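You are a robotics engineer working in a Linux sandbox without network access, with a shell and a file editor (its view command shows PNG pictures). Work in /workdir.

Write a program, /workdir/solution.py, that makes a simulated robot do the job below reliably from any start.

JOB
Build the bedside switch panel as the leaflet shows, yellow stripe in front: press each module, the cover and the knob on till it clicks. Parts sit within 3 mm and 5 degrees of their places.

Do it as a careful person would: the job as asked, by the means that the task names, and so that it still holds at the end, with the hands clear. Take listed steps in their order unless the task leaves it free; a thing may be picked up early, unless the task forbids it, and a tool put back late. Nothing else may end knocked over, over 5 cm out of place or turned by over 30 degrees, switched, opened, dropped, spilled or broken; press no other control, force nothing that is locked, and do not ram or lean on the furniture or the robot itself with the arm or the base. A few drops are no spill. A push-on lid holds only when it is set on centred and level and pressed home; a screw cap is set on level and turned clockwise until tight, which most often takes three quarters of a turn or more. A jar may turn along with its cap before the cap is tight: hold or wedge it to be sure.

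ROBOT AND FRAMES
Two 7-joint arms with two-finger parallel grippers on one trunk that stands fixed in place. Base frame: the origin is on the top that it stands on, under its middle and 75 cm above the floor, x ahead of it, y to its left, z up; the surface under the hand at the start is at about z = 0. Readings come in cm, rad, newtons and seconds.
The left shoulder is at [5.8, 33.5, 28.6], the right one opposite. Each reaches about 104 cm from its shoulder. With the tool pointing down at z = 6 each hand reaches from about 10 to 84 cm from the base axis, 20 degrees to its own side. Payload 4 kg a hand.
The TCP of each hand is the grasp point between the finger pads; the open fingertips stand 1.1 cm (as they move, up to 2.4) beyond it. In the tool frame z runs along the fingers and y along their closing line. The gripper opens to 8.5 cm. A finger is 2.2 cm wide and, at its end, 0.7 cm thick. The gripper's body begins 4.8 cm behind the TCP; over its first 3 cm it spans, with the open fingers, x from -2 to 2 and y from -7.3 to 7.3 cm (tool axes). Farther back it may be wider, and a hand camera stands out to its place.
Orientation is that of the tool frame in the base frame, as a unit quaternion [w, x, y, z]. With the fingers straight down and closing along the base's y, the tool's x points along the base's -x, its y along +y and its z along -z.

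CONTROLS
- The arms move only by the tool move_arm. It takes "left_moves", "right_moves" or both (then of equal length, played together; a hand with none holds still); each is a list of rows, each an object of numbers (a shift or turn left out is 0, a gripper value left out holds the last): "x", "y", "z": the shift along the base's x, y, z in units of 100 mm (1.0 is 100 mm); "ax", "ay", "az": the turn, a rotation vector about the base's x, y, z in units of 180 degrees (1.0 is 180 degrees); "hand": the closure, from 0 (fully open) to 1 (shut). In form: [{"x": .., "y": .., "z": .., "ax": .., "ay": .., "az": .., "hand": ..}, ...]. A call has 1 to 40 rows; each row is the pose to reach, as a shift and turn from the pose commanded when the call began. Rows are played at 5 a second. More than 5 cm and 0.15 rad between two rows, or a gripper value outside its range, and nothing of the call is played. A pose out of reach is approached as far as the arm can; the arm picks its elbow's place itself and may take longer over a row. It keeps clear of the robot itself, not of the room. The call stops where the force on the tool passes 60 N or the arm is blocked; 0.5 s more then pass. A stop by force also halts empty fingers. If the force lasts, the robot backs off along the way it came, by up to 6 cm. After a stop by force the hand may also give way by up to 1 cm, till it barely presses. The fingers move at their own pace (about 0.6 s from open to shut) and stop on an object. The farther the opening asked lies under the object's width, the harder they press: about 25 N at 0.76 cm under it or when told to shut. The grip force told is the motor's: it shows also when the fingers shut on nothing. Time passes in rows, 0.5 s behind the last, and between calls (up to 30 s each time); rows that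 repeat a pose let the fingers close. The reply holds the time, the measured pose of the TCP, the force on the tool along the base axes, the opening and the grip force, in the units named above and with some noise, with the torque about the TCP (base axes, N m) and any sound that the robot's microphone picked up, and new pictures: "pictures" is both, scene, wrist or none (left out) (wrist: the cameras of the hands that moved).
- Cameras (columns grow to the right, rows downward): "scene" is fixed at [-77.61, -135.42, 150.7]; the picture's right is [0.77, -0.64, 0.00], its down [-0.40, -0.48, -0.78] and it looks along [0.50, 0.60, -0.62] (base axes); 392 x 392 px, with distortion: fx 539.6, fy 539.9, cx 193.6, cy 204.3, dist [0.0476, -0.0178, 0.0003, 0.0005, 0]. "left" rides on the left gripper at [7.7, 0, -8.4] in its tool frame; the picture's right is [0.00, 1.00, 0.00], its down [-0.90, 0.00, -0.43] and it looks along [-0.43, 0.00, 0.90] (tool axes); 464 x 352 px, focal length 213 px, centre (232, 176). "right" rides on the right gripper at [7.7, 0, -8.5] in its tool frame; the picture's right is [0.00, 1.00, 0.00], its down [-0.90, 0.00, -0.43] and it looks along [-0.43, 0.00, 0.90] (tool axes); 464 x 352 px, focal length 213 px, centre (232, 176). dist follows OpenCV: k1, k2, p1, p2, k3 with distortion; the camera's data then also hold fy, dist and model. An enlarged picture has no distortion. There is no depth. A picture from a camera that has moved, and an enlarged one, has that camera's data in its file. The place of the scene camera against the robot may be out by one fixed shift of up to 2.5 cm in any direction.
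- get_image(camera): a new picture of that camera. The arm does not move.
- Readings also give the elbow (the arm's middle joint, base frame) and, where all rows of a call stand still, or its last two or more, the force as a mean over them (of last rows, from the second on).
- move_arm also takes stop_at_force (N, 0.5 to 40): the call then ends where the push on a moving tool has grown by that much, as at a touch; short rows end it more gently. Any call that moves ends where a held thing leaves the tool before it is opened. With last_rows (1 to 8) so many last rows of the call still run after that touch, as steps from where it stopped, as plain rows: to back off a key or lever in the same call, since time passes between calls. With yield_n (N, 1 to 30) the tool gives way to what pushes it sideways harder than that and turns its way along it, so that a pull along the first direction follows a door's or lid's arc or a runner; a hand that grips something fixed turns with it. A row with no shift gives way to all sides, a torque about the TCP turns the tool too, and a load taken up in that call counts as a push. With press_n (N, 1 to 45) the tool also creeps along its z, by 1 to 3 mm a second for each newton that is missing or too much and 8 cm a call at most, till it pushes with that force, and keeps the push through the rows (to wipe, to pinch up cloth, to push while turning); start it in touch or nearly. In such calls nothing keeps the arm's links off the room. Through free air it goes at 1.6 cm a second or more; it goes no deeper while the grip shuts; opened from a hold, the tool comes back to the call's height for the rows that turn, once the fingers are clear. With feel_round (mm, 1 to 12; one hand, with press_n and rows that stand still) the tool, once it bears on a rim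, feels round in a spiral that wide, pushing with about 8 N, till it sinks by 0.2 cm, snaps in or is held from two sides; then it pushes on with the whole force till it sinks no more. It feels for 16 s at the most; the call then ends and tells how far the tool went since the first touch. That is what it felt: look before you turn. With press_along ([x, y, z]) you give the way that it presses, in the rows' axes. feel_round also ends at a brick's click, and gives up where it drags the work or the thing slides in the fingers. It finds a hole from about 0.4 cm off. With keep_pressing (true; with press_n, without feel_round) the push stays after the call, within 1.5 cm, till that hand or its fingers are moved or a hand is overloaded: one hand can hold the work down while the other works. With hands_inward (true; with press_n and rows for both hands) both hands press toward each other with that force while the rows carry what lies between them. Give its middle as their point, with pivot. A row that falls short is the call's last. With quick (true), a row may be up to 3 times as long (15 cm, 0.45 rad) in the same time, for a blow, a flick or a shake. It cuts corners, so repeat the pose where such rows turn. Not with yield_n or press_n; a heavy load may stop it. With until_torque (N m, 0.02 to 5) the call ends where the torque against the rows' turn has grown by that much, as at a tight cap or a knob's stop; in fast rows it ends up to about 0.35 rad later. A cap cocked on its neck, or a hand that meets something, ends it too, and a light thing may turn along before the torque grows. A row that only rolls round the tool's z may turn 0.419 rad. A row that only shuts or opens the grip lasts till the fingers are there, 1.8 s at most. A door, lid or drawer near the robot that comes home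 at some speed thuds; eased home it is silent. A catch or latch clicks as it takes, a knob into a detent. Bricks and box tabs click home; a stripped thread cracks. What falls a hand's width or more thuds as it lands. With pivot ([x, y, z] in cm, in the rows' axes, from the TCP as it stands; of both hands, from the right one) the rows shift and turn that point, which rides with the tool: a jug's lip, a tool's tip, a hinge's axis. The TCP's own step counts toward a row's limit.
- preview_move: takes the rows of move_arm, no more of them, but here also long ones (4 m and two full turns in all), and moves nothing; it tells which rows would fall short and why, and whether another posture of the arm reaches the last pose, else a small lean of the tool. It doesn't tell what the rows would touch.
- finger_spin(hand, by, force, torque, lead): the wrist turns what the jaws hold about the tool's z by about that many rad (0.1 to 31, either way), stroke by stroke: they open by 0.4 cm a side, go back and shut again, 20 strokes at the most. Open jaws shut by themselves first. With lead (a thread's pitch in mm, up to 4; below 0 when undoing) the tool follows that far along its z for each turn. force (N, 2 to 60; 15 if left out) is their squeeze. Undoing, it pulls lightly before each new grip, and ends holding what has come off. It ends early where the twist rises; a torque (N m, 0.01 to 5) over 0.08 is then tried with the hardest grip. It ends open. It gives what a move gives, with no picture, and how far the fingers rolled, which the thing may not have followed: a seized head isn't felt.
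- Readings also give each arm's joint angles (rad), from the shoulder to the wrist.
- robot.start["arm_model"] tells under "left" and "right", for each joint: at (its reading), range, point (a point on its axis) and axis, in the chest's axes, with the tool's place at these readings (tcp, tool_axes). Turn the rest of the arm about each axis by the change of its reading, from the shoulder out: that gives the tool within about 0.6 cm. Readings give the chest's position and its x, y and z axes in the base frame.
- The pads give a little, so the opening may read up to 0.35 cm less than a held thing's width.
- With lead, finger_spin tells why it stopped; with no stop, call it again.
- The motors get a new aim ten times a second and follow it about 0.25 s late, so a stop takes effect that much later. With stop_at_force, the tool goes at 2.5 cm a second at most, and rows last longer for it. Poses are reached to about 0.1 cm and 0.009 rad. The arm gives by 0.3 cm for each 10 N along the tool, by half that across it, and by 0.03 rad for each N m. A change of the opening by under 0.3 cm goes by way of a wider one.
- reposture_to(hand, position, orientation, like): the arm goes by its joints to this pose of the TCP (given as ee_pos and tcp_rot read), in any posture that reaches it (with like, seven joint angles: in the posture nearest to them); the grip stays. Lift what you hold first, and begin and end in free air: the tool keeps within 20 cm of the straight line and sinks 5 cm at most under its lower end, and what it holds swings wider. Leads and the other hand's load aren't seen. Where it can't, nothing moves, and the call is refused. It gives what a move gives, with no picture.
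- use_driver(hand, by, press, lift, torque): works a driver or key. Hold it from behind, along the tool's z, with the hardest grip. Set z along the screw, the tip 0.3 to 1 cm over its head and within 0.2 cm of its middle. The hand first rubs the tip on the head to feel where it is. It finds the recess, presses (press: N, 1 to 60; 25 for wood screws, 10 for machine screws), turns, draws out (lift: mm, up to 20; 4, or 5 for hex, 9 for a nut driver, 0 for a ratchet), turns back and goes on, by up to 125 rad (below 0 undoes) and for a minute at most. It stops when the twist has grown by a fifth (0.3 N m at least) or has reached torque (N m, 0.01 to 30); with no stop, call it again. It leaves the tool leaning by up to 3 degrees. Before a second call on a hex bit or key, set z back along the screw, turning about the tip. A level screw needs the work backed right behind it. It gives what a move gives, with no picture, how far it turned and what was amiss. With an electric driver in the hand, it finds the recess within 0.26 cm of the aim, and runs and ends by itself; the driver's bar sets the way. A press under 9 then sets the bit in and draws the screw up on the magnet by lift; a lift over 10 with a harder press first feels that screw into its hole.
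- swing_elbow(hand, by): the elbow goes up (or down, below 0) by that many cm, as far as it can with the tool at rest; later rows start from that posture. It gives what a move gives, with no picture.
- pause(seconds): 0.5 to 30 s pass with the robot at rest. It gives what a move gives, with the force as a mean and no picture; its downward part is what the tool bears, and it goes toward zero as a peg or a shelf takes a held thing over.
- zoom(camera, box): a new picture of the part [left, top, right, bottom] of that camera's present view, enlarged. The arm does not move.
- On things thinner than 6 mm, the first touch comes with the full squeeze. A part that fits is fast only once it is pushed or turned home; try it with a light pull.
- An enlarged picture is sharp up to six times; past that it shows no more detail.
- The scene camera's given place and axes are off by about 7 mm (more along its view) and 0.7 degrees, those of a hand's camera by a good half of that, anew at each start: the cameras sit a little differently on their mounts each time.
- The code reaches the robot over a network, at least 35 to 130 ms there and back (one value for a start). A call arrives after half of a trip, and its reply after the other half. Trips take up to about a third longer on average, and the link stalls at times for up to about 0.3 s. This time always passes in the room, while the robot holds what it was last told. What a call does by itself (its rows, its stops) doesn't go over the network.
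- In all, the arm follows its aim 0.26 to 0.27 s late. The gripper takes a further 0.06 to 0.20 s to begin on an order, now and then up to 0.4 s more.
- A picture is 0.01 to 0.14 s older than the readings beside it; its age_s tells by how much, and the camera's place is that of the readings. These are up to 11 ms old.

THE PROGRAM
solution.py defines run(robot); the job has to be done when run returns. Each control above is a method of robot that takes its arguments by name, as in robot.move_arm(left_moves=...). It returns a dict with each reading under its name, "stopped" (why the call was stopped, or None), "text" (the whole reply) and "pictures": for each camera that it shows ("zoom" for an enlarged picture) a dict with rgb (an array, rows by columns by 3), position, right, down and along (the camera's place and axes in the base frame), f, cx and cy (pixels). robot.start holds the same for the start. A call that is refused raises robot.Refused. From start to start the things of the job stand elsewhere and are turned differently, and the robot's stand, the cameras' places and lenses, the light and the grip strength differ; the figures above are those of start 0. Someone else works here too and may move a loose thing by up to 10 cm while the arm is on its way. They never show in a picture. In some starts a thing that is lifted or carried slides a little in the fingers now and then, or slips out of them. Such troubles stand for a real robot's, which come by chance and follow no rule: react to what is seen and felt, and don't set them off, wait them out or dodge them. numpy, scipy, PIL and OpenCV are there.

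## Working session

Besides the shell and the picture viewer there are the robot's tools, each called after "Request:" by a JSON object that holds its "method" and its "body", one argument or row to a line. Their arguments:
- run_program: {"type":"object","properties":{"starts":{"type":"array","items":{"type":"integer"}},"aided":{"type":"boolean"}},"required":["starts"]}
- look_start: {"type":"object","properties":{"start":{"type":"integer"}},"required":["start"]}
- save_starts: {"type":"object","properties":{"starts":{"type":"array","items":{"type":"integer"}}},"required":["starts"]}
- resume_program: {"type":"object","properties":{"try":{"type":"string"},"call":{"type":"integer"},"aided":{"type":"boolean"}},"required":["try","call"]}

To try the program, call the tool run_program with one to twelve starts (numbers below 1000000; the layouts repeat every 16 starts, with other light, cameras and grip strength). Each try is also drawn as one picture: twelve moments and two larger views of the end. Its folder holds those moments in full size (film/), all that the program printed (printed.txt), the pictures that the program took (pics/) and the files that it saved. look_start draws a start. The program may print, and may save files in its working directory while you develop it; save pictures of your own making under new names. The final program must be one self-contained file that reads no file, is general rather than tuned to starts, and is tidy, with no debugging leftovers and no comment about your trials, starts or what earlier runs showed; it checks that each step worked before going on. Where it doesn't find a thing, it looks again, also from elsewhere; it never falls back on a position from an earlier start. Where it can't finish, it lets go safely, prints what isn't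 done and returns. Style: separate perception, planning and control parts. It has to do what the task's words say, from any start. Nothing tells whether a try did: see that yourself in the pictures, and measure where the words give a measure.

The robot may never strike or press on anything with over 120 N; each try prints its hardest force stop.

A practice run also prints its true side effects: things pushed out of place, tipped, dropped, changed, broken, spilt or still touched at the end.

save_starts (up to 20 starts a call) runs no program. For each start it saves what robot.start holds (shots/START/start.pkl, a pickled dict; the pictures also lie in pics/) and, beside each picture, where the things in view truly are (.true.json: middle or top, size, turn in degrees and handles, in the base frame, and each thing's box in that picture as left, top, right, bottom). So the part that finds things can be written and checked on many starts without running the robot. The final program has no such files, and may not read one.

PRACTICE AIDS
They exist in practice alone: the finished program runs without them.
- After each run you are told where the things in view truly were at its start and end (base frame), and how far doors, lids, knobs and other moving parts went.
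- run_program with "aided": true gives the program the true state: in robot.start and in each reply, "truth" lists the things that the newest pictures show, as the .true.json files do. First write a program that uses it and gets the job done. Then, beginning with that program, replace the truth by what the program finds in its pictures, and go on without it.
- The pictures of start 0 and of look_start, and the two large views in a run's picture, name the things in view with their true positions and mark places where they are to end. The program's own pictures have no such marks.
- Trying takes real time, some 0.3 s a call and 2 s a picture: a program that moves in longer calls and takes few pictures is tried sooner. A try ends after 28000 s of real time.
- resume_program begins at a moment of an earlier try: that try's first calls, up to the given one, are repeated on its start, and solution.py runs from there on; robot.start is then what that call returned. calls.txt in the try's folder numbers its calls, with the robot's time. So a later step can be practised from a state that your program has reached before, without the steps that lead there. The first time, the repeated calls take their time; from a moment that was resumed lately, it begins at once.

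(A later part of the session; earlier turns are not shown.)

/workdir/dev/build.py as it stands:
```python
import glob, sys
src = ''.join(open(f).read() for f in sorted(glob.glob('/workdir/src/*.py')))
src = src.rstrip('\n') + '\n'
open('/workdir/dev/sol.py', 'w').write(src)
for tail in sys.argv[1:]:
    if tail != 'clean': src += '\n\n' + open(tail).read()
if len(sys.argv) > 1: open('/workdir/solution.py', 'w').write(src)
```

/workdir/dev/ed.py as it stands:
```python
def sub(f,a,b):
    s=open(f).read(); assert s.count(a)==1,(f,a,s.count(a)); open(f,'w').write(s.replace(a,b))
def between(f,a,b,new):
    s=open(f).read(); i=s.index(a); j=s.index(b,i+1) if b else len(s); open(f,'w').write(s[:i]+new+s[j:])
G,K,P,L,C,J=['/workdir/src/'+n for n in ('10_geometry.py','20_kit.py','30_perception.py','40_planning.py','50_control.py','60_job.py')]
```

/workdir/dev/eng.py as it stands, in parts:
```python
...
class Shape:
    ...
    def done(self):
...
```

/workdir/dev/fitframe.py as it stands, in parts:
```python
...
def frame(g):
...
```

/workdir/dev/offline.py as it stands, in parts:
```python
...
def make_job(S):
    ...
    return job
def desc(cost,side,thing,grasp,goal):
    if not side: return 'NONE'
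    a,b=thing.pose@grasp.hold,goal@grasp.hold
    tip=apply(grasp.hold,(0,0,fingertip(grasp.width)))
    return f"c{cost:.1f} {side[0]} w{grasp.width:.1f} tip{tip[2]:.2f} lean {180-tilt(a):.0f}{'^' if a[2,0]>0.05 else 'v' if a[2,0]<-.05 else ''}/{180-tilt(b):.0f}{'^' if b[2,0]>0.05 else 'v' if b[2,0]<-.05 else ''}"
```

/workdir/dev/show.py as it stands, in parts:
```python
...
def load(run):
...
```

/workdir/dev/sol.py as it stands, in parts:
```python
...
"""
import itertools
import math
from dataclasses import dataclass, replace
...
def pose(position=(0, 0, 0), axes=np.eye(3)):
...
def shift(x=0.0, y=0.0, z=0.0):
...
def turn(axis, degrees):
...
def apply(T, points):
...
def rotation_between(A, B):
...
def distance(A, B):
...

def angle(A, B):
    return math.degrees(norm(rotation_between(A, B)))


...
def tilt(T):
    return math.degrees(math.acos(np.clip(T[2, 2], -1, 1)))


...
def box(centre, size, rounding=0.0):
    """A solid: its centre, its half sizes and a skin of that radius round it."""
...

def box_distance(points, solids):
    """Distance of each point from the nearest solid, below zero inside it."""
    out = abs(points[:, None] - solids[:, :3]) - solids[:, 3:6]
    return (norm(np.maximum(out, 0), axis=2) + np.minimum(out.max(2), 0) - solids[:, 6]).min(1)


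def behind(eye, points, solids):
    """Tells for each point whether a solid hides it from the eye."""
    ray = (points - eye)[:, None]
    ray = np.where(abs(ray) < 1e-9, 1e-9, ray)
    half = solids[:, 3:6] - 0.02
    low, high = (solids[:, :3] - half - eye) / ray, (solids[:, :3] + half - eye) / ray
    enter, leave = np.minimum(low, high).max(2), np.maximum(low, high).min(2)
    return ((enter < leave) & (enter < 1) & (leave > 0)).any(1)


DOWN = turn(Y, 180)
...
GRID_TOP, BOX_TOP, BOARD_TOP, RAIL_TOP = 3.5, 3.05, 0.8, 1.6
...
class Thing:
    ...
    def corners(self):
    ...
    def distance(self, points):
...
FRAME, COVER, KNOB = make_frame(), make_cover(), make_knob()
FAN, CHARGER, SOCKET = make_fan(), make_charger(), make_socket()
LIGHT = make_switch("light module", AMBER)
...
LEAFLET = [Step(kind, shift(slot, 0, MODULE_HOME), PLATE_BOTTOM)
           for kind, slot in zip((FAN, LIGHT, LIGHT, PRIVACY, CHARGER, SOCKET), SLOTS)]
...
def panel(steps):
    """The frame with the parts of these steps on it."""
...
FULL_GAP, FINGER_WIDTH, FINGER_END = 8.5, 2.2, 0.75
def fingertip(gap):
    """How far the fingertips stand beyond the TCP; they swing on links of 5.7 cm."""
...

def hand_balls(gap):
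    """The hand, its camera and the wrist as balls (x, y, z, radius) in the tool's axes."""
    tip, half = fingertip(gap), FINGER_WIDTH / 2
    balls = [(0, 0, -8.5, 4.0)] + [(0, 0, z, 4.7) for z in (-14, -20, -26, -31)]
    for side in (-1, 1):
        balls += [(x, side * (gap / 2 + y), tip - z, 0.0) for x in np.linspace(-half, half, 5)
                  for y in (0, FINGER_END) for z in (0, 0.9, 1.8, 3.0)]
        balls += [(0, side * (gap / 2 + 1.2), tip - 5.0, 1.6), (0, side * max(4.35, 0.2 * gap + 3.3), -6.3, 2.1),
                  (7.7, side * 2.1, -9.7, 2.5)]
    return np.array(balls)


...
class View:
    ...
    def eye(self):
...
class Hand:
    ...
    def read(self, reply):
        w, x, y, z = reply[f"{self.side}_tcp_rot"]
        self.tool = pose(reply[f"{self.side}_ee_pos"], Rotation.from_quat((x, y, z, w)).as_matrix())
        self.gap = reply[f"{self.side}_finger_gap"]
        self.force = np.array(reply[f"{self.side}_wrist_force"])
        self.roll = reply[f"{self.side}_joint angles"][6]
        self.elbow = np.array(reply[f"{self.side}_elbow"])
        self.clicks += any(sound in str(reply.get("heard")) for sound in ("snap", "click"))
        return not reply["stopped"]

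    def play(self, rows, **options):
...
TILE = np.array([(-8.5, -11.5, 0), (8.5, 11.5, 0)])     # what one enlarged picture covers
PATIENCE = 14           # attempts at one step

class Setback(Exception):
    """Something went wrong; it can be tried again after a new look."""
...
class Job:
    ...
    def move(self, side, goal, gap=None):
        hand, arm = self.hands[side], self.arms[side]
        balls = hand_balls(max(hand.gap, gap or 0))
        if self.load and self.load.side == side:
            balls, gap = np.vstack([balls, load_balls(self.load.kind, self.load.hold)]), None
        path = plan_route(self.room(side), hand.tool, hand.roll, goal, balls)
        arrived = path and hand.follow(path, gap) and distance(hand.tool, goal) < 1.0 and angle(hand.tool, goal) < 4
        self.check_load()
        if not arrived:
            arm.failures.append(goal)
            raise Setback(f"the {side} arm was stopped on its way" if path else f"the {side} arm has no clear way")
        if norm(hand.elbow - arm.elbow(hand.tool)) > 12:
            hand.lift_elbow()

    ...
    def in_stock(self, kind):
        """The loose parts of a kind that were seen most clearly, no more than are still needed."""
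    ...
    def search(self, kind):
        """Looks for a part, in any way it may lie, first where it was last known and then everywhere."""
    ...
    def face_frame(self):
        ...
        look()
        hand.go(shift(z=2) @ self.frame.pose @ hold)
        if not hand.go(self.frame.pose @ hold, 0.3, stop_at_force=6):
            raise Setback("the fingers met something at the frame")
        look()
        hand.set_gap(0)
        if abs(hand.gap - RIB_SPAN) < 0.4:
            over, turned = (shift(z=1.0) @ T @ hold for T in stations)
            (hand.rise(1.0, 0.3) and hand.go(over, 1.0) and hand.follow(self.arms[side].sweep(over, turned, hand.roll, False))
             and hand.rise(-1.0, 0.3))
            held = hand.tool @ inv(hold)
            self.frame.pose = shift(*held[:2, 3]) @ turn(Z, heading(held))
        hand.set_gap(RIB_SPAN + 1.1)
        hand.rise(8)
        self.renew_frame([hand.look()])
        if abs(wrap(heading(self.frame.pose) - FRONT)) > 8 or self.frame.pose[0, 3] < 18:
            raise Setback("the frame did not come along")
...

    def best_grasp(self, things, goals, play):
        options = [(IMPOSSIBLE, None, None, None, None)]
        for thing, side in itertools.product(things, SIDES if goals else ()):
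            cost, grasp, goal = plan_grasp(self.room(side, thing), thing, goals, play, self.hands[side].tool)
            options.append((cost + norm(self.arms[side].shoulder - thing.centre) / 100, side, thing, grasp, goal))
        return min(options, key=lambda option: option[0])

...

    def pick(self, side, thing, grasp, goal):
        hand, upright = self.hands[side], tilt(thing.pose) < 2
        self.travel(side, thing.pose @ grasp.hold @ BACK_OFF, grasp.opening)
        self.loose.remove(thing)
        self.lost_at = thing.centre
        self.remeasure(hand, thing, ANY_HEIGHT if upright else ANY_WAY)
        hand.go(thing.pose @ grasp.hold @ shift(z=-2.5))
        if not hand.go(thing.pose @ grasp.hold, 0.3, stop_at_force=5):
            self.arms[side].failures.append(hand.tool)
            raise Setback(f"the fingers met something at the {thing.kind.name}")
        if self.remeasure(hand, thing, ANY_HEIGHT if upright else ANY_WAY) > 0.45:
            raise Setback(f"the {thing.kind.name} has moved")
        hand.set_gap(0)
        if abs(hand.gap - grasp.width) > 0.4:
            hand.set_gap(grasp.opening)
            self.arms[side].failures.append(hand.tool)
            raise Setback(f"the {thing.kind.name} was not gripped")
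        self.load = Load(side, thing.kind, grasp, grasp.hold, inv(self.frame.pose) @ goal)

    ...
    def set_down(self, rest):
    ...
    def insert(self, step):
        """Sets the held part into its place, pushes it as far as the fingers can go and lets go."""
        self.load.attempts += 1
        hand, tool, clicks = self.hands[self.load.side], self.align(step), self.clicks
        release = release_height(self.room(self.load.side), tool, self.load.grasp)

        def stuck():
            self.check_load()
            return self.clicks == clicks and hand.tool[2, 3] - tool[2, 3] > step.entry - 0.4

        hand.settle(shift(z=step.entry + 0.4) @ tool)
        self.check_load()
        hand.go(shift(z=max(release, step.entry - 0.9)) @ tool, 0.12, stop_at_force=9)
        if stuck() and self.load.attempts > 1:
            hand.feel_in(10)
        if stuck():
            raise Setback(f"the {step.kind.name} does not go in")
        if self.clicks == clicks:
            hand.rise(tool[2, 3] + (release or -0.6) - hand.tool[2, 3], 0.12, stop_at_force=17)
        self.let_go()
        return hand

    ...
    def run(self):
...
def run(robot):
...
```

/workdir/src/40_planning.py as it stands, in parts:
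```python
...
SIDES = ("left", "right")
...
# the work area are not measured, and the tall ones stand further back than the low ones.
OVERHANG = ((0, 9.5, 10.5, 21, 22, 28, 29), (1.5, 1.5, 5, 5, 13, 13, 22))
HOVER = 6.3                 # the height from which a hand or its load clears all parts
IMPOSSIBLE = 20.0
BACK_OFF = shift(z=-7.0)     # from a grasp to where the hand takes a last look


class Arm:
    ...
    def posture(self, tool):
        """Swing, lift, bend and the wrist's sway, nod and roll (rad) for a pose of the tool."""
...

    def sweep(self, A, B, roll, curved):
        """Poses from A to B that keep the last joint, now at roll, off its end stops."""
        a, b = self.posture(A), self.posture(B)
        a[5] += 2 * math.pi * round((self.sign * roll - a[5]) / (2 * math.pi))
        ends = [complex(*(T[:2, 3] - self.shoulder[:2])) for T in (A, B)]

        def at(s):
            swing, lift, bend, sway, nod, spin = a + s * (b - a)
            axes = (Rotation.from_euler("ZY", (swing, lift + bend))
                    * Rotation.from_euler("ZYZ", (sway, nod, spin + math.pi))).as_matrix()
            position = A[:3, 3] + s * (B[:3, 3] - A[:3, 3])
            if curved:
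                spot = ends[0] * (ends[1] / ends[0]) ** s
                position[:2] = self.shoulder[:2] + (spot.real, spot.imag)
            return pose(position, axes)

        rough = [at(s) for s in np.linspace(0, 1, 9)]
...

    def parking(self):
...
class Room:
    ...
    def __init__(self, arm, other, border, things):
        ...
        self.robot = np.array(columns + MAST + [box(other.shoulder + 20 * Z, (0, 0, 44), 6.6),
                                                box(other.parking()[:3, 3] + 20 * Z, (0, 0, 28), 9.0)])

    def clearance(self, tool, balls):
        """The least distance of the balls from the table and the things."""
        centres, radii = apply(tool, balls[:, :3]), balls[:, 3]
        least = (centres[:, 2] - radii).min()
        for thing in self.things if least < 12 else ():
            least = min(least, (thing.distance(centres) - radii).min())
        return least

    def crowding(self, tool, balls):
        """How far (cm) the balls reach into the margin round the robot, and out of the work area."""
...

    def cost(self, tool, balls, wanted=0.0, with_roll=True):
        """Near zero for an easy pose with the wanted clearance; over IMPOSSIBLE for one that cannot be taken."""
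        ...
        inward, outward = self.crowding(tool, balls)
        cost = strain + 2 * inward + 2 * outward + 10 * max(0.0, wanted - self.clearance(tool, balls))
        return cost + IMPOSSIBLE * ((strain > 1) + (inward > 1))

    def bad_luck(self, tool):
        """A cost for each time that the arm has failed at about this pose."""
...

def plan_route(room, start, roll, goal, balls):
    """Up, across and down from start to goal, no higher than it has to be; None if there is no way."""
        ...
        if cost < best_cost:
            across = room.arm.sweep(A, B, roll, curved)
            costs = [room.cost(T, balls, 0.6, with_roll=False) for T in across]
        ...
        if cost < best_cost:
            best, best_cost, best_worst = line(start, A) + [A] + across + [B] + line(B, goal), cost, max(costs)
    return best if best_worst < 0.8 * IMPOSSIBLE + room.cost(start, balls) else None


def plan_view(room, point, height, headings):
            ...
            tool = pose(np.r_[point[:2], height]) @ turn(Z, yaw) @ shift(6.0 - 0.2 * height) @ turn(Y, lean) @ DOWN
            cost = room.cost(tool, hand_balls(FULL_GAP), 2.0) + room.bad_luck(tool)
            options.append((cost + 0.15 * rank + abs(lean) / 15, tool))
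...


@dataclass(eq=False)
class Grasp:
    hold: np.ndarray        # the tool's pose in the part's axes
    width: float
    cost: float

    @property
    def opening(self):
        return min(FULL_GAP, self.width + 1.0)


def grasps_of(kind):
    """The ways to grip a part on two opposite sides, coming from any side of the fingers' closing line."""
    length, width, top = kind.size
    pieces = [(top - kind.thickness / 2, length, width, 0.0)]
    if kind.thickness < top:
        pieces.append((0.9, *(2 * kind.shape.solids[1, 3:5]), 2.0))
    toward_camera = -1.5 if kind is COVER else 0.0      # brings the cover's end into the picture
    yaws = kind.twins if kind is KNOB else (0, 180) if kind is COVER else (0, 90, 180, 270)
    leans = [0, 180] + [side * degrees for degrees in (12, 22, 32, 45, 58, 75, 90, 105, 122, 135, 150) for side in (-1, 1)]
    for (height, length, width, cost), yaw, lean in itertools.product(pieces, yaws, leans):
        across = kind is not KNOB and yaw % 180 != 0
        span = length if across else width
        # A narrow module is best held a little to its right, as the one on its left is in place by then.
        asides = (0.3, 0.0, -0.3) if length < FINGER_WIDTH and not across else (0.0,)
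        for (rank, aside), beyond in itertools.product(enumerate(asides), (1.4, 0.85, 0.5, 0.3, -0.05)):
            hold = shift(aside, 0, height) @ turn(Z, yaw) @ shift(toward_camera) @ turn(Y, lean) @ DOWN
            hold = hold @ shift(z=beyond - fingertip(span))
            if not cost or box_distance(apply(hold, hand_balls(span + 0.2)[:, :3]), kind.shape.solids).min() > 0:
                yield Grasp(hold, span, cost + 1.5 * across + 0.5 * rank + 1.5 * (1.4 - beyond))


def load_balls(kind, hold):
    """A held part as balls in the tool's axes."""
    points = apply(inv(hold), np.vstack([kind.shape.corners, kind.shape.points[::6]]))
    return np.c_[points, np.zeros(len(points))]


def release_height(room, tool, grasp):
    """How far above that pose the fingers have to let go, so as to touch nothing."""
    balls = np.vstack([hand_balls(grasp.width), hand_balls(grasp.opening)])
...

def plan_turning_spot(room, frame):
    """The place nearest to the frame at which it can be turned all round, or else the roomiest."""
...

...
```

```bash
cd /workdir/dev && export OMP_NUM_THREADS=1 && python3 - <<'E'
from ed import *
sub(G,"import itertools\n","import functools\nimport itertools\n")
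sub(L,"""    def sweep(self, A, B, roll, curved):
        \"\"\"Poses from A to B that keep the last joint, now at roll, off its end stops.\"\"\"
        a, b = self.posture(A), self.posture(B)
        a[5] += 2 * math.pi * round((self.sign * roll - a[5]) / (2 * math.pi))
""","""    def sweep(self, A, B, winding, curved):
        \"\"\"Poses from A to B that keep the wrist, whose sway and roll now add up to winding, off its end stops.\"\"\"
        a, b = self.posture(A), self.posture(B)
        a[5] += 2 * math.pi * round((self.sign * winding - a[3] - a[5]) / (2 * math.pi))
""")
sub(L,"def plan_route(room, start, roll, goal, balls):","def plan_route(room, start, winding, goal, balls):")
sub(L,"room.arm.sweep(A, B, roll, curved)","room.arm.sweep(A, B, winding, curved)")
sub(C,"""        self.roll = reply[f"{self.side}_joint angles"][6]""","""        self.winding = sum(reply[f"{self.side}_joint angles"][4::2])""")
sub(J,"hand.tool, hand.roll, goal","hand.tool, hand.winding, goal")
sub(J,"turned, hand.roll, False","turned, hand.winding, False")
between(L,"@dataclass(eq=False)\nclass Grasp:","def plan_turning_spot",'''@dataclass(eq=False)
class Grasp:
    hold: np.ndarray        # the tool's pose in the part's axes
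    width: float
    cost: float

    @property
    def opening(self):
        return min(FULL_GAP, self.width + 1.0)


@dataclass(eq=False)
class Transfer:
    """A plan to take a thing up and bring it to a goal."""
    cost: float = IMPOSSIBLE
    side: str = None
    thing: Thing = None
    grasp: Grasp = None
    goal: np.ndarray = None


def cheapest(options):
    return min([Transfer(), *options], key=lambda option: option.cost)


@functools.cache
def grasps_of(kind):
    """The ways to grip a part on two opposite sides, from any side of the closing line; a deep grip is the firmest."""
    length, width, top = kind.size
    pieces = [(top - kind.thickness / 2, length, width, 0.0)]
    if kind.thickness < top:
        pieces.append((0.9, *(2 * kind.shape.solids[1, 3:5]), 2.0))
    toward_camera = -1.5 if kind is COVER else 0.0      # brings the cover's end into the picture
    yaws = kind.twins if kind is KNOB else (0, 180) if kind is COVER else (0, 90, 180, 270)
    leans = [0, 180] + [side * degrees for degrees in (12, 22, 32, 45, 58, 75, 90, 105, 122, 135, 150) for side in (-1, 1)]
    grasps = []
    for (height, length, width, cost), yaw, lean in itertools.product(pieces, yaws, leans):
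        across = kind is not KNOB and yaw % 180 != 0
        span = length if across else width
        # A narrow module is best held a little to its right, as the one on its left is in place by then.
        asides = (0.3, 0.0, -0.3) if length < FINGER_WIDTH and not across else (0.0,)
        for (rank, aside), beyond in itertools.product(enumerate(asides), (1.4, 0.85, 0.45, 0.2, -0.05)):
            hold = shift(aside, 0, height) @ turn(Z, yaw) @ shift(toward_camera) @ turn(Y, lean) @ DOWN
            hold = hold @ shift(z=beyond - fingertip(span))
            if not cost or box_distance(apply(hold, hand_balls(span + 0.2)[:, :3]), kind.shape.solids).min() > 0:
                grasps.append(Grasp(hold, span, cost + 1.5 * across + 0.5 * rank + 1.5 * (1.4 - beyond)))
    return grasps


def load_balls(kind, hold):
    """A held part as balls in the tool's axes."""
    points = apply(inv(hold), np.vstack([kind.shape.corners, kind.shape.points[::6]]))
    return np.c_[points, np.zeros(len(points))]


def release_height(room, tool, grasp, play):
    """How far above that pose the fingers have to let go, so as to touch nothing; infinite if more than play."""
    balls = np.vstack([hand_balls(grasp.width), hand_balls(grasp.opening)])
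    return next((z for z in np.arange(0, play + 0.01, 0.1) if room.clearance(shift(z=z) @ tool, balls) > 0.1), math.inf)


def lean_cost(tool, steepest):
    lean = 180 - tilt(tool)
    return lean / 28 if lean < steepest else math.inf


def visit_cost(room, tool, balls):
    """The cost of coming to a pose along the fingers and leaving it the same way."""
    poses = (tool, tool @ shift(z=-3.5), tool @ BACK_OFF)
    if min(room.clearance(T, balls) for T in poses) < 0.08:
        return IMPOSSIBLE
    return sum(0.75 * room.cost(T, balls) + room.bad_luck(T) for T in poses[::2])


def plan_transfer(room, thing, goals, play, steepest, now):
    """The cheapest way to bring a thing to within play above one of the goals, with the hand leaning less than steepest."""
    best = Transfer()
    options = [(grasp.cost + lean_cost(thing.pose @ grasp.hold, STEEPEST) + lean_cost(goals[0] @ grasp.hold, steepest), grasp)
               for grasp in grasps_of(thing.kind) if goals]
    for cost, grasp in sorted(options, key=lambda option: option[0]):
        if cost >= best.cost:
            break
        tool, balls = thing.pose @ grasp.hold, hand_balls(grasp.opening)
        cost += visit_cost(room, tool, balls) + 8 * max(0.0, 0.35 - room.clearance(tool, balls)) + angle(now, tool) / 400
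        for goal in goals if cost < best.cost else ():
            total, tool = cost + norm(goal[:3] - thing.pose[:3]) / 60, goal @ grasp.hold
            if total + 1.5 * room.cost(tool @ BACK_OFF, balls) < best.cost:
                height = release_height(room, tool, grasp, play)
                total += height + visit_cost(room, shift(z=min(height, play)) @ tool, balls)
                best = cheapest([best, Transfer(total, room.arm.side, thing, grasp, goal)])
    return best


def plan_rests(room, boards, kind, lie):
    """Poses in which a part, tilted by lie, can be laid on the roomiest places of each board."""
    radius, chosen = norm(kind.size[:2]) / 2, []
    for board in boards:
        xs, ys = (np.arange(3.0 - size / 2, size / 2 - 2.9, 1.0) for size in board.kind.size[:2])
        spots = apply(board.pose, list(itertools.product(xs, ys, (BOARD_TOP,))))
        space = np.min([thing.distance(spots + 2 * Z) for thing in room.things if thing not in boards], 0)
        merit = np.minimum(space, radius + 4) - 0.08 * abs(spots[:, 1]) - 0.08 * abs(spots[:, 0] - 26)
        limit = len(chosen) + 2
        for k in np.argsort(-merit):
            if len(chosen) < limit and space[k] > radius + 0.3 and all(norm(spots[k] - spot) > 5 for spot in chosen):
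                chosen.append(spots[k])
    lie = lie @ shift(z=-kind.size[2] / 2)
    lie = shift(z=-apply(lie, kind.shape.corners)[:, 2].min()) @ lie
    return [pose(spot) @ turn(Z, yaw) @ lie for spot in chosen for yaw in range(0, 360, 45)]


''')
sub(L,"IMPOSSIBLE = 20.0\n","IMPOSSIBLE = 20.0\nSTEADY, STEEPEST = 25.0, 62.0   # how far (degrees) the hand may lean to set a part in, and at all\n")
between(J,"    def best_grasp(self","    def pick(self",'''    def transfer(self, thing, goals, play=0.3, steepest=STEEPEST):
        plans = [plan_transfer(self.room(side, thing), thing, goals, play, steepest, self.hands[side].tool) for side in SIDES]
        return cheapest(replace(plan, cost=plan.cost + norm(self.arms[side].shoulder - thing.centre) / 100)
                        for side, plan in zip(SIDES, plans))

    def mounting(self, thing, step):
        homes = [self.frame.pose @ step.home @ turn(Z, twin) for twin in step.kind.twins]
        return self.transfer(thing, homes, step.entry - 0.7, STEADY)

    def detour(self, thing, step):
        """The plan to stand a thing where it is easily gripped for mounting, or else to lay it on a side."""
        room = self.room("left", thing)
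        others, self.loose = self.loose, [other for other in self.loose if other is not thing]
        rests = [rest for rest in plan_rests(room, self.boards, thing.kind, np.eye(4))
                 if self.mounting(Thing(thing.kind, rest), step).cost < EASY]
        self.loose = others
        plan = self.transfer(thing, rests)
        if plan.cost < 14 or tilt(thing.pose) < 20:
            return plan
        lies = [turn(axis, degrees) for axis in (X, Y) for degrees in (-90, 90)]
        plans = [self.transfer(thing, [rest for rest in plan_rests(room, self.boards, thing.kind, lie)
                                       if angle(rest, thing.pose) > 40]) for lie in lies]
        return cheapest([plan] + [replace(plan, cost=plan.cost + 6) for plan in plans])

    def next_transfer(self, step):
        """The plan for a part of the step's kind, and whether it ends in the part's home."""
        things = self.in_stock(step.kind)
        direct = cheapest(self.mounting(thing, step) for thing in things)
        if direct.cost < EASY:
            return direct, True
        detour = cheapest(self.detour(thing, step) for thing in things)
        return (direct, True) if direct.cost < min(detour.cost + 3, IMPOSSIBLE) else (detour, False)

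    def fetch(self, step):
        """Takes up a part of the step's kind so that it can be set in; one that lies badly is set upright first."""
        for _ in range(5):
            if not self.in_stock(step.kind) or self.lost_at is not None:
                self.search(step.kind)
            plan, final = self.next_transfer(step)
            if not plan.side:
                things = self.in_stock(step.kind)
                self.refuted += things
                self.loose = [thing for thing in self.loose if thing not in things]
                self.lost_at = things[0].centre
                break
            self.pick(plan.side, plan.thing, plan.grasp, plan.goal)
            if final:
                return
            self.set_down(plan.goal)
        raise Setback(f"no way was found to grip the {step.kind.name}")

''')
sub(J,"PATIENCE = 14 ","EASY = 7.0              # the cost up to which no better way to grip a part is sought\nPATIENCE = 14 ")
sub(J,"release_height(self.room(self.load.side), tool, self.load.grasp)","min(release_height(self.room(self.load.side), tool, self.load.grasp, step.entry), step.entry - 0.5)")
E
python3 build.py && python3 - <<'E'
s=open('/workdir/dev/offline.py').read()
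s=s.replace("def desc(cost,side,thing,grasp,goal):\n","def desc(p):\n    cost,side,thing,grasp,goal=p.cost,p.side,p.thing,p.grasp,p.goal\n")
open('/workdir/dev/offline.py','w').write(s)
E
cat > t_plan.py <<'E'
from offline import *
for S in map(int,sys.argv[1:]):
    job=make_job(S); out=[]; t=time.time()
    for step in LEAFLET:
        for k in range(4):
            p,final=job.next_transfer(step); out.append(step.kind.name[:3]+('' if final else '>')+' '+desc(p))
            if not p.side: break
            job.loose.remove(p.thing); job.hands[p.side].tool=p.goal@p.grasp.hold
            if final: break
            job.loose.append(Thing(step.kind,p.goal))
        job.done.append(step); job.frame.kind=panel(job.done)
    print(S,f'{time.time()-t:.0f}s',' | '.join(out).replace(' lean 0/0','').replace('tip','t'))
E
(python3 t_plan.py 0 1 2 3 4 5 6 7 > o1.txt &  python3 t_plan.py 8 9 10 11 12 13 14 15 > o2.txt; wait); cat o1.txt o2.txt
```

```text
0 12s fan c2.1 r w4.5 t1.35 | lig c2.8 l w4.5 t2.55 | lig c3.7 r w4.5 t1.92 lean 12^/12^ | pri c2.7 r w4.5 t1.35 | cha c2.4 r w4.5 t1.35 | thr c1.9 l w4.5 t1.35 | cov c4.4 l w5.9 t0.05 | kno c2.9 l w2.6 t0.35
1 85s fan c2.7 r w4.5 t1.35 | lig c2.9 r w4.5 t2.55 | lig> c7.3 l w2.2 t1.56 lean 32v/32v | lig c2.2 r w4.5 t1.35 | pri c5.8 r w4.5 t2.80 lean 12^/12^ | cha c4.3 r w4.5 t2.80 lean 12^/12^ | thr c1.9 l w4.5 t1.35 | cov c4.3 r w5.9 t0.05 | kno c4.1 l w2.6 t0.60 lean 12v/12v
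2 11s fan c2.1 r w4.5 t1.35 | lig c2.3 r w4.5 t1.35 | lig c2.8 l w4.5 t2.55 | pri c3.3 l w4.5 t2.55 | cha c2.7 r w4.5 t1.35 | thr c1.9 l w4.5 t1.35 | cov c4.4 l w5.9 t0.05 | kno c2.9 l w2.6 t0.35
3 16s fan c2.3 r w4.5 t1.35 | lig c2.3 r w4.5 t1.35 | lig c4.6 r w4.5 t1.92 lean 12^/12^ | pri c2.7 l w4.5 t1.35 | cha c3.1 l w4.5 t1.35 | thr c1.8 l w4.5 t1.35 | cov c3.2 r w5.9 t0.05 | kno c3.4 l w2.6 t0.35
4 15s fan c2.1 r w4.5 t1.35 | lig c2.2 r w4.5 t1.35 | lig c5.9 r w2.2 t2.55 | pri c5.0 r w4.5 t2.55 | cha c2.3 r w4.5 t1.35 | thr c2.3 l w4.5 t1.35 | cov c4.9 l w5.9 t0.05 | kno c4.8 l w2.6 t0.60 lean 12v/12v
5 14s fan c2.1 r w4.5 t1.35 | lig c1.9 r w4.5 t1.35 | lig c5.6 r w4.5 t1.92 lean 12^/12^ | pri c3.6 r w4.5 t1.92 lean 12^/12^ | cha c2.2 r w4.5 t1.35 | thr c2.2 l w4.5 t1.35 | cov c3.4 l w5.9 t0.05 | kno c4.6 l w2.6 t0.60 lean 12v/12v
6 73s fan c3.1 r w4.5 t1.35 | lig c2.8 r w4.5 t2.55 | lig c7.5 r w2.2 t2.80 lean 12v/12v | pri c4.6 r w4.5 t2.80 lean 12^/12^ | cha c3.1 r w4.5 t2.55 | thr c3.1 l w4.5 t1.35 | cov c4.4 l w5.9 t0.05 | kno c4.3 l w2.6 t0.60 lean 12v/12v
7 9s fan c2.1 r w4.5 t1.35 | lig c2.7 r w4.5 t2.55 | lig c3.2 r w4.5 t2.55 | pri c2.4 l w4.5 t1.35 | cha c2.0 l w4.5 t1.35 | thr c2.1 l w4.5 t1.35 | cov c4.7 r w5.9 t0.05 | kno c4.9 r w2.6 t0.85 lean 22v/22v
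8 16s fan c2.0 r w4.5 t1.35 | lig c2.8 l w4.5 t2.55 | lig c6.5 r w2.2 t2.31 lean 12^/12^ | pri c6.1 r w4.5 t2.80 lean 12^/12^ | cha c2.6 r w4.5 t1.35 | thr c1.8 l w4.5 t1.35 | cov c4.1 r w5.9 t0.05 | kno c2.8 l w2.6 t0.35
9 10s fan c1.9 r w4.5 t1.35 | lig c1.9 r w4.5 t1.35 | lig c3.7 r w4.5 t1.92 lean 12^/12^ | pri c3.2 l w4.5 t1.35 | cha c2.4 l w4.5 t1.35 | thr c1.9 l w4.5 t1.35 | cov c2.4 r w5.9 t0.05 | kno c2.8 l w2.6 t0.35
10 9s fan c2.1 r w4.5 t1.35 | lig c2.4 r w4.5 t1.35 | lig c2.8 l w4.5 t2.55 | pri c3.3 l w4.5 t2.55 | cha c2.6 r w4.5 t1.35 | thr c1.9 l w4.5 t1.35 | cov c4.4 l w5.9 t0.05 | kno c2.9 l w2.6 t0.35
11 16s fan c2.3 r w4.5 t1.35 | lig c3.0 r w4.5 t2.55 | lig c4.6 r w4.5 t1.92 lean 12^/12^ | pri c2.8 l w4.5 t1.35 | cha c3.2 l w4.5 t2.55 | thr c1.8 l w4.5 t1.35 | cov c4.1 r w5.9 t0.05 | kno c4.1 r w2.6 t0.60 lean 12v/12v
12 13s fan c2.1 r w4.5 t1.35 | lig c3.6 r w4.5 t1.92 lean 12^/12^ | lig c3.9 l w4.5 t1.35 | pri c3.2 l w4.5 t2.55 | cha c2.8 l w4.5 t2.55 | thr c1.9 l w4.5 t1.35 | cov c4.0 r w5.9 t0.05 | kno c2.8 l w2.6 t0.35
13 82s fan c3.0 r w4.5 t1.35 | lig c2.8 r w4.5 t2.55 | lig c7.5 r w2.2 t2.80 lean 12v/12v | pri c4.6 r w4.5 t2.80 lean 12^/12^ | cha c3.1 r w4.5 t2.55 | thr c2.9 l w4.5 t1.35 | cov c4.3 l w5.9 t0.05 | kno c4.3 l w2.6 t0.60 lean 12v/12v
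14 80s fan c4.8 r w4.4 t1.38 lean 12v/12v | lig c3.1 r w4.5 t2.55 | lig> c7.3 l w2.2 t1.56 lean 32v/32v | lig c2.2 r w4.5 t1.35 | pri c5.7 r w4.5 t2.80 lean 12^/12^ | cha c4.3 r w4.5 t2.80 lean 12^/12^ | thr c1.9 l w4.5 t1.35 | cov c4.3 l w5.9 t0.05 | kno c4.2 l w2.6 t0.60 lean 12v/12v
15 13s fan c1.9 r w4.5 t1.35 | lig c2.8 r w4.5 t2.55 | lig c3.6 r w4.5 t1.92 lean 12^/12^ | pri c3.3 l w4.5 t2.55 | cha c2.5 r w4.5 t1.35 | thr c1.9 l w4.5 t1.35 | cov c4.7 r w5.9 t0.05 | kno c4.1 l w2.6 t0.60 lean 12^/12^
```

```bash
cd /workdir/dev && export OMP_NUM_THREADS=1 && python3 - <<'E'
from ed import *
between(G,"def box_distance(","def behind(",'''def box_distance(points, solids, frames=None):
    """Distance of each point from the nearest solid, below zero inside it; frames lead into each solid's own axes."""
    local = points[:, None] if frames is None else np.einsum("sij,pj->psi", frames[:, :3, :3], points) + frames[:, :3, 3]
    out = abs(local - solids[:, :3]) - solids[:, 3:6]
    return (np.sqrt((np.maximum(out, 0) ** 2).sum(2)) + np.minimum(out.max(2), 0) - solids[:, 6]).min(1)


''')
between(L,"    def clearance(self","    def crowding(",'''    def clearance(self, tool, balls):
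        """The least distance of the balls from the table and the things, as far as it is under a centimetre."""
        centres, radii = apply(tool, balls[:, :3]), balls[:, 3]
        least, low = min(1.0, (centres[:, 2] - radii).min()), centres[:, 2] - radii < self.top + 1
        if low.any():
            least = min(least, (box_distance(centres[low], self.solids, self.frames) - radii[low]).min())
        return least

''')
sub(L,'''                                                box(other.parking()[:3, 3] + 20 * Z, (0, 0, 28), 9.0)])
''','''                                                box(other.parking()[:3, 3] + 20 * Z, (0, 0, 28), 9.0)])
        self.top = max([thing.corners[:, 2].max() for thing in things], default=-math.inf)
        self.solids = np.array([solid for thing in things for solid in thing.kind.shape.solids])
        self.frames = np.array([inv(thing.pose) for thing in things for _ in thing.kind.shape.solids])
''')
sub(L,"room.cost(tool, hand_balls(FULL_GAP), 2.0)","room.cost(tool, hand_balls(FULL_GAP), 1.0)")
sub(K,"def hand_balls(gap):","@functools.lru_cache\ndef hand_balls(gap):")
E
python3 build.py; cat > t2.py <<'E'
from offline import *
job=make_job(6)
job.loose=[t for t in job.loose if t.kind not in (FAN,)]; job.done=LEAFLET[:1]; job.frame.kind=panel(job.done)
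th=min([t for t in job.loose if t.kind is LIGHT],key=lambda t:t.pose[1,3]); room=job.room('right',th); goal=job.frame.pose@LEAFLET[1].home
for g in grasps_of(LIGHT):
    if tilt(g.hold)>179 and g.width>4 and g.cost<3:
        b=hand_balls(g.opening); h=release_height(room,goal@g.hold,g,1.5)
        print(g.hold[:3,3],'%.1f'%g.cost,'%.2f'%visit_cost(room,th.pose@g.hold,b),'%.2f'%room.clearance(th.pose@g.hold,b),h,'%.2f'%visit_cost(room,shift(z=min(h,2))@goal@g.hold,b))
import cProfile,pstats
job.loose.remove(th); job.done=LEAFLET[:2]; job.frame.kind=panel(job.done)
cProfile.run('job.next_transfer(LEAFLET[2])','p.out'); pstats.Stats('p.out').sort_stats('cumtime').print_stats(16)
E
python3 t2.py | cut -c1-150
```

```text
[0.3  0.   3.53] 0.0 1.27 1.00 1.0 0.00
[0.3  0.   4.08] 0.8 1.27 1.00 0.4 0.00
[0.3  0.   4.48] 1.4 1.27 1.00 0.0 0.00
[0.3  0.   4.73] 1.8 0.07 1.00 0.0 0.00
[0.3  0.   4.98] 2.2 0.00 1.00 0.0 0.00
[-0.    0.    3.53] 0.5 1.27 1.00 inf 0.00
[-0.    0.    4.08] 1.3 1.27 1.00 1.5 0.00
[-0.    0.    4.48] 1.9 1.27 1.00 1.1 0.00
[-0.    0.    4.73] 2.3 0.07 1.00 0.9 0.00
[-0.    0.    4.98] 2.7 0.00 1.00 0.6000000000000001 0.00
[-0.3   0.    3.53] 1.0 1.27 1.00 inf 0.00
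[-0.3   0.    4.08] 1.8 1.27 1.00 inf 0.00
[-0.3   0.    4.48] 2.4 1.27 1.00 1.1 0.00
[-0.3   0.    4.73] 2.8 0.07 1.00 0.9 0.00
[ 0.3  -0.    3.53] 0.0 2.36 1.00 1.0 0.97
[ 0.3  -0.    4.08] 0.8 2.36 1.00 0.4 0.97
[ 0.3  -0.    4.48] 1.4 2.36 1.00 0.0 0.97
[ 0.3  -0.    4.73] 1.8 1.16 1.00 0.0 0.97
[ 0.3  -0.    4.98] 2.2 1.09 1.00 0.0 0.97
[ 0.   -0.    3.53] 0.5 2.37 1.00 inf 0.98
[ 0.   -0.    4.08] 1.3 2.37 1.00 1.5 0.98
[ 0.   -0.    4.48] 1.9 2.37 1.00 1.1 0.98
[ 0.   -0.    4.73] 2.3 1.17 1.00 0.9 0.98
[ 0.   -0.    4.98] 2.7 1.10 1.00 0.6000000000000001 0.98
[-0.3  -0.    3.53] 1.0 2.38 1.00 inf 1.00
[-0.3  -0.    4.08] 1.8 2.38 1.00 inf 1.00
[-0.3  -0.    4.48] 2.4 2.38 1.00 1.1 1.00
[-0.3  -0.    4.73] 2.8 1.18 1.00 0.9 1.00
Mon Dec 21 19:30:47 2026    p.out

         7485042 function calls (7419339 primitive calls) in 52.654 seconds

   Ordered by: cumulative time
   List reduced from 170 to 16 due to restriction <16>

   ncalls  tottime  percall  cumtime  percall filename:lineno(function)
        1    0.004    0.004   52.658   52.658 {built-in method builtins.exec}
        1    0.000    0.000   52.654   52.654 <string>:1(<module>)
        1    0.000    0.000   52.654   52.654 /workdir/dev/sol.py:1448(next_transfer)
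    647/2    0.004    0.000   52.654   26.327 /workdir/dev/sol.py:980(cheapest)
       34    0.008    0.000   52.626    1.548 /workdir/dev/sol.py:1424(transfer)
       68    0.784    0.012   52.525    0.772 /workdir/dev/sol.py:1033(plan_transfer)
        2    0.000    0.000   50.493   25.247 /workdir/dev/sol.py:1454(<genexpr>)
        1    0.000    0.000   50.493   50.493 /workdir/dev/sol.py:1433(detour)
       33    0.001    0.000   49.531    1.501 /workdir/dev/sol.py:1429(mounting)
    66234    1.296    0.000   35.306    0.001 /workdir/dev/sol.py:895(clearance)
    61284    6.207    0.000   34.966    0.001 /workdir/dev/sol.py:88(box_distance)
    10289    0.123    0.000   28.006    0.003 /workdir/dev/sol.py:1025(visit_cost)
    43255   18.513    0.000   18.513    0.000 {built-in method numpy._core._multiarray_umath.c_einsum}
    18017    0.250    0.000   17.771    0.001 /workdir/dev/sol.py:910(cost)
24962/8322    0.062    0.000   17.170    0.002 {built-in method builtins.sum}
```

```bash
cd /workdir/dev && export OMP_NUM_THREADS=1 && python3 - <<'E'
from ed import *
between(G,"def box_distance(","def behind(",'''def box_distance(points, solids):
    """Distance of each point from the nearest solid, below zero inside it."""
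    x, y, z = abs(points.T[:, :, None] - solids.T[:3, None]) - solids.T[3:6, None]
    outside = np.sqrt(np.maximum(x, 0) ** 2 + np.maximum(y, 0) ** 2 + np.maximum(z, 0) ** 2)
    return (outside + np.minimum(np.maximum(np.maximum(x, y), z), 0) - solids[:, 6]).min(1)


''')
between(L,"    def clearance(self","    def crowding(",'''    def clearance(self, tool, balls):
        """The least distance of the balls from the table and the things, as far as it is under a centimetre."""
        centres, radii = apply(tool, balls[:, :3]), balls[:, 3]
        least = min(1.0, (centres[:, 2] - radii).min())
        for thing, (low, high) in zip(self.things, self.bounds):
            near = ((centres + radii[:, None] > low) & (centres - radii[:, None] < high)).all(1)
            if near.any():
                least = min(least, (thing.distance(centres[near]) - radii[near]).min())
        return least

''')
between(L,"        self.top = max(","\n    def clearance(","""        self.bounds = [(thing.corners.min(0) - 1, thing.corners.max(0) + 1) for thing in things]
""")
sub(L,"(1.5, 1.5, 5, 5, 13, 13, 22)","(2.5, 2.5, 5, 5, 13, 13, 22)")
between(L,"def visit_cost(","def plan_rests(",'''def visit_cost(room, tool, balls):
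    """The cost of coming to a pose along the fingers and leaving it the same way."""
    poses = (tool, tool @ shift(z=-3.5), tool @ BACK_OFF)
    if any(room.clearance(T, balls) < 0.08 for T in poses):
        return IMPOSSIBLE
    return sum(0.75 * room.cost(T, balls) + room.bad_luck(T) for T in poses[::2])


def plan_transfer(room, thing, goals, play, steepest, now, best):
    """A way cheaper than the best so far to bring a thing to within play above one of the goals, or else that one."""
    options = [(grasp.cost + lean_cost(thing.pose @ grasp.hold, STEEPEST) + lean_cost(goals[0] @ grasp.hold, steepest), grasp)
               for grasp in grasps_of(thing.kind) if goals]
    for cost, grasp in sorted(options, key=lambda option: option[0]):
        cost += norm(room.arm.shoulder - thing.centre) / 100
        if cost >= best.cost:
            break
        tool, balls = thing.pose @ grasp.hold, hand_balls(grasp.opening)
        cost += visit_cost(room, tool, balls) + 8 * max(0.0, 0.35 - room.clearance(tool, balls)) + angle(now, tool) / 400
        for goal in goals if cost < best.cost else ():
            total, tool = cost + norm(goal[:3] - thing.pose[:3]) / 60, goal @ grasp.hold
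            if total + 1.5 * room.cost(tool @ BACK_OFF, balls) < best.cost:
                height = release_height(room, tool, grasp, play)
                total += height + visit_cost(room, shift(z=min(height, play)) @ tool, balls)
                best = cheapest([best, Transfer(total, room.arm.side, thing, grasp, goal)])
    return best


''')
sub(L,"""        cost = strain + 2 * inward + 2 * outward + 10 * max(0.0, wanted - self.clearance(tool, balls))
""","""        cost = strain + 2 * inward + 2 * outward + (10 * max(0.0, wanted - self.clearance(tool, balls)) if wanted else 0.0)
""")
sub(L,"def cost(self, tool, balls, wanted=0.0,","def cost(self, tool, balls, wanted=None,")
sub(L,"room.cost(start, balls) else None","room.cost(start, balls, 0.1) else None")
between(J,"    def transfer(self","    def next_transfer(",'''    def transfer(self, thing, goals, play=0.3, steepest=STEEPEST, limit=IMPOSSIBLE):
        best = Transfer(limit)
        for side in SIDES:
            best = plan_transfer(self.room(side, thing), thing, goals, play, steepest, self.hands[side].tool, best)
        return best

    def mounting(self, thing, step, limit=IMPOSSIBLE):
        homes = [self.frame.pose @ step.home @ turn(Z, twin) for twin in step.kind.twins]
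        return self.transfer(thing, homes, step.entry - 0.7, STEADY, limit)

    def detour(self, thing, step):
        """The plan to stand a thing where it is easily gripped for mounting, or else to lay it on a side."""
        room = self.room("left", thing)
        others, self.loose = self.loose, [other for other in self.loose if other is not thing]
        rests = [rest for rest in plan_rests(room, self.boards, thing.kind, np.eye(4))
                 if self.mounting(Thing(thing.kind, rest), step, EASY).side]
        self.loose = others
        plan = self.transfer(thing, rests)
        if plan.cost < 14 or tilt(thing.pose) < 20:
            return plan
        lies = [turn(axis, degrees) for axis in (X, Y) for degrees in (-90, 90)]
        plans = [self.transfer(thing, [rest for rest in plan_rests(room, self.boards, thing.kind, lie)
                                       if angle(rest, thing.pose) > 40]) for lie in lies]
        return cheapest([plan] + [replace(plan, cost=plan.cost + 6) for plan in plans])

''')
sub(G,"""def angle(A, B):
    return math.degrees(norm(rotation_between(A, B)))""","""def angle(A, B):
    return math.degrees(math.acos(np.clip(((A[:3, :3] * B[:3, :3]).sum() - 1) / 2, -1, 1)))""")
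sub(G,"math.acos(np.clip(T[2, 2], -1, 1))","math.acos(max(-1.0, min(T[2, 2], 1.0)))")
E
python3 build.py; python3 t2.py | tail -24 | cut -c1-150
```

```text
         6385763 function calls (6371874 primitive calls) in 17.914 seconds

   Ordered by: cumulative time
   List reduced from 149 to 16 due to restriction <16>

   ncalls  tottime  percall  cumtime  percall filename:lineno(function)
        1    0.000    0.000   17.916   17.916 {built-in method builtins.exec}
        1    0.000    0.000   17.916   17.916 <string>:1(<module>)
        1    0.000    0.000   17.916   17.916 /workdir/dev/sol.py:1449(next_transfer)
    445/2    0.002    0.000   17.916    8.958 /workdir/dev/sol.py:980(cheapest)
       34    0.008    0.000   17.904    0.527 /workdir/dev/sol.py:1424(transfer)
       68    0.603    0.009   17.841    0.262 /workdir/dev/sol.py:1033(plan_transfer)
       33    0.001    0.000   17.235    0.522 /workdir/dev/sol.py:1430(mounting)
        2    0.000    0.000   17.005    8.502 /workdir/dev/sol.py:1455(<genexpr>)
        1    0.000    0.000   17.005   17.005 /workdir/dev/sol.py:1434(detour)
     8605    0.088    0.000   11.235    0.001 /workdir/dev/sol.py:1025(visit_cost)
    35893    3.780    0.000    8.730    0.000 /workdir/dev/sol.py:893(clearance)
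    14342    0.142    0.000    6.972    0.000 /workdir/dev/sol.py:910(cost)
20171/6725    0.041    0.000    6.689    0.001 {built-in method builtins.sum}
    20169    0.041    0.000    6.670    0.000 /workdir/dev/sol.py:1030(<genexpr>)
    14342    0.196    0.000    4.720    0.000 /workdir/dev/sol.py:850(strain)
    14342    0.715    0.000    4.483    0.000 /workdir/dev/sol.py:835(posture)
```

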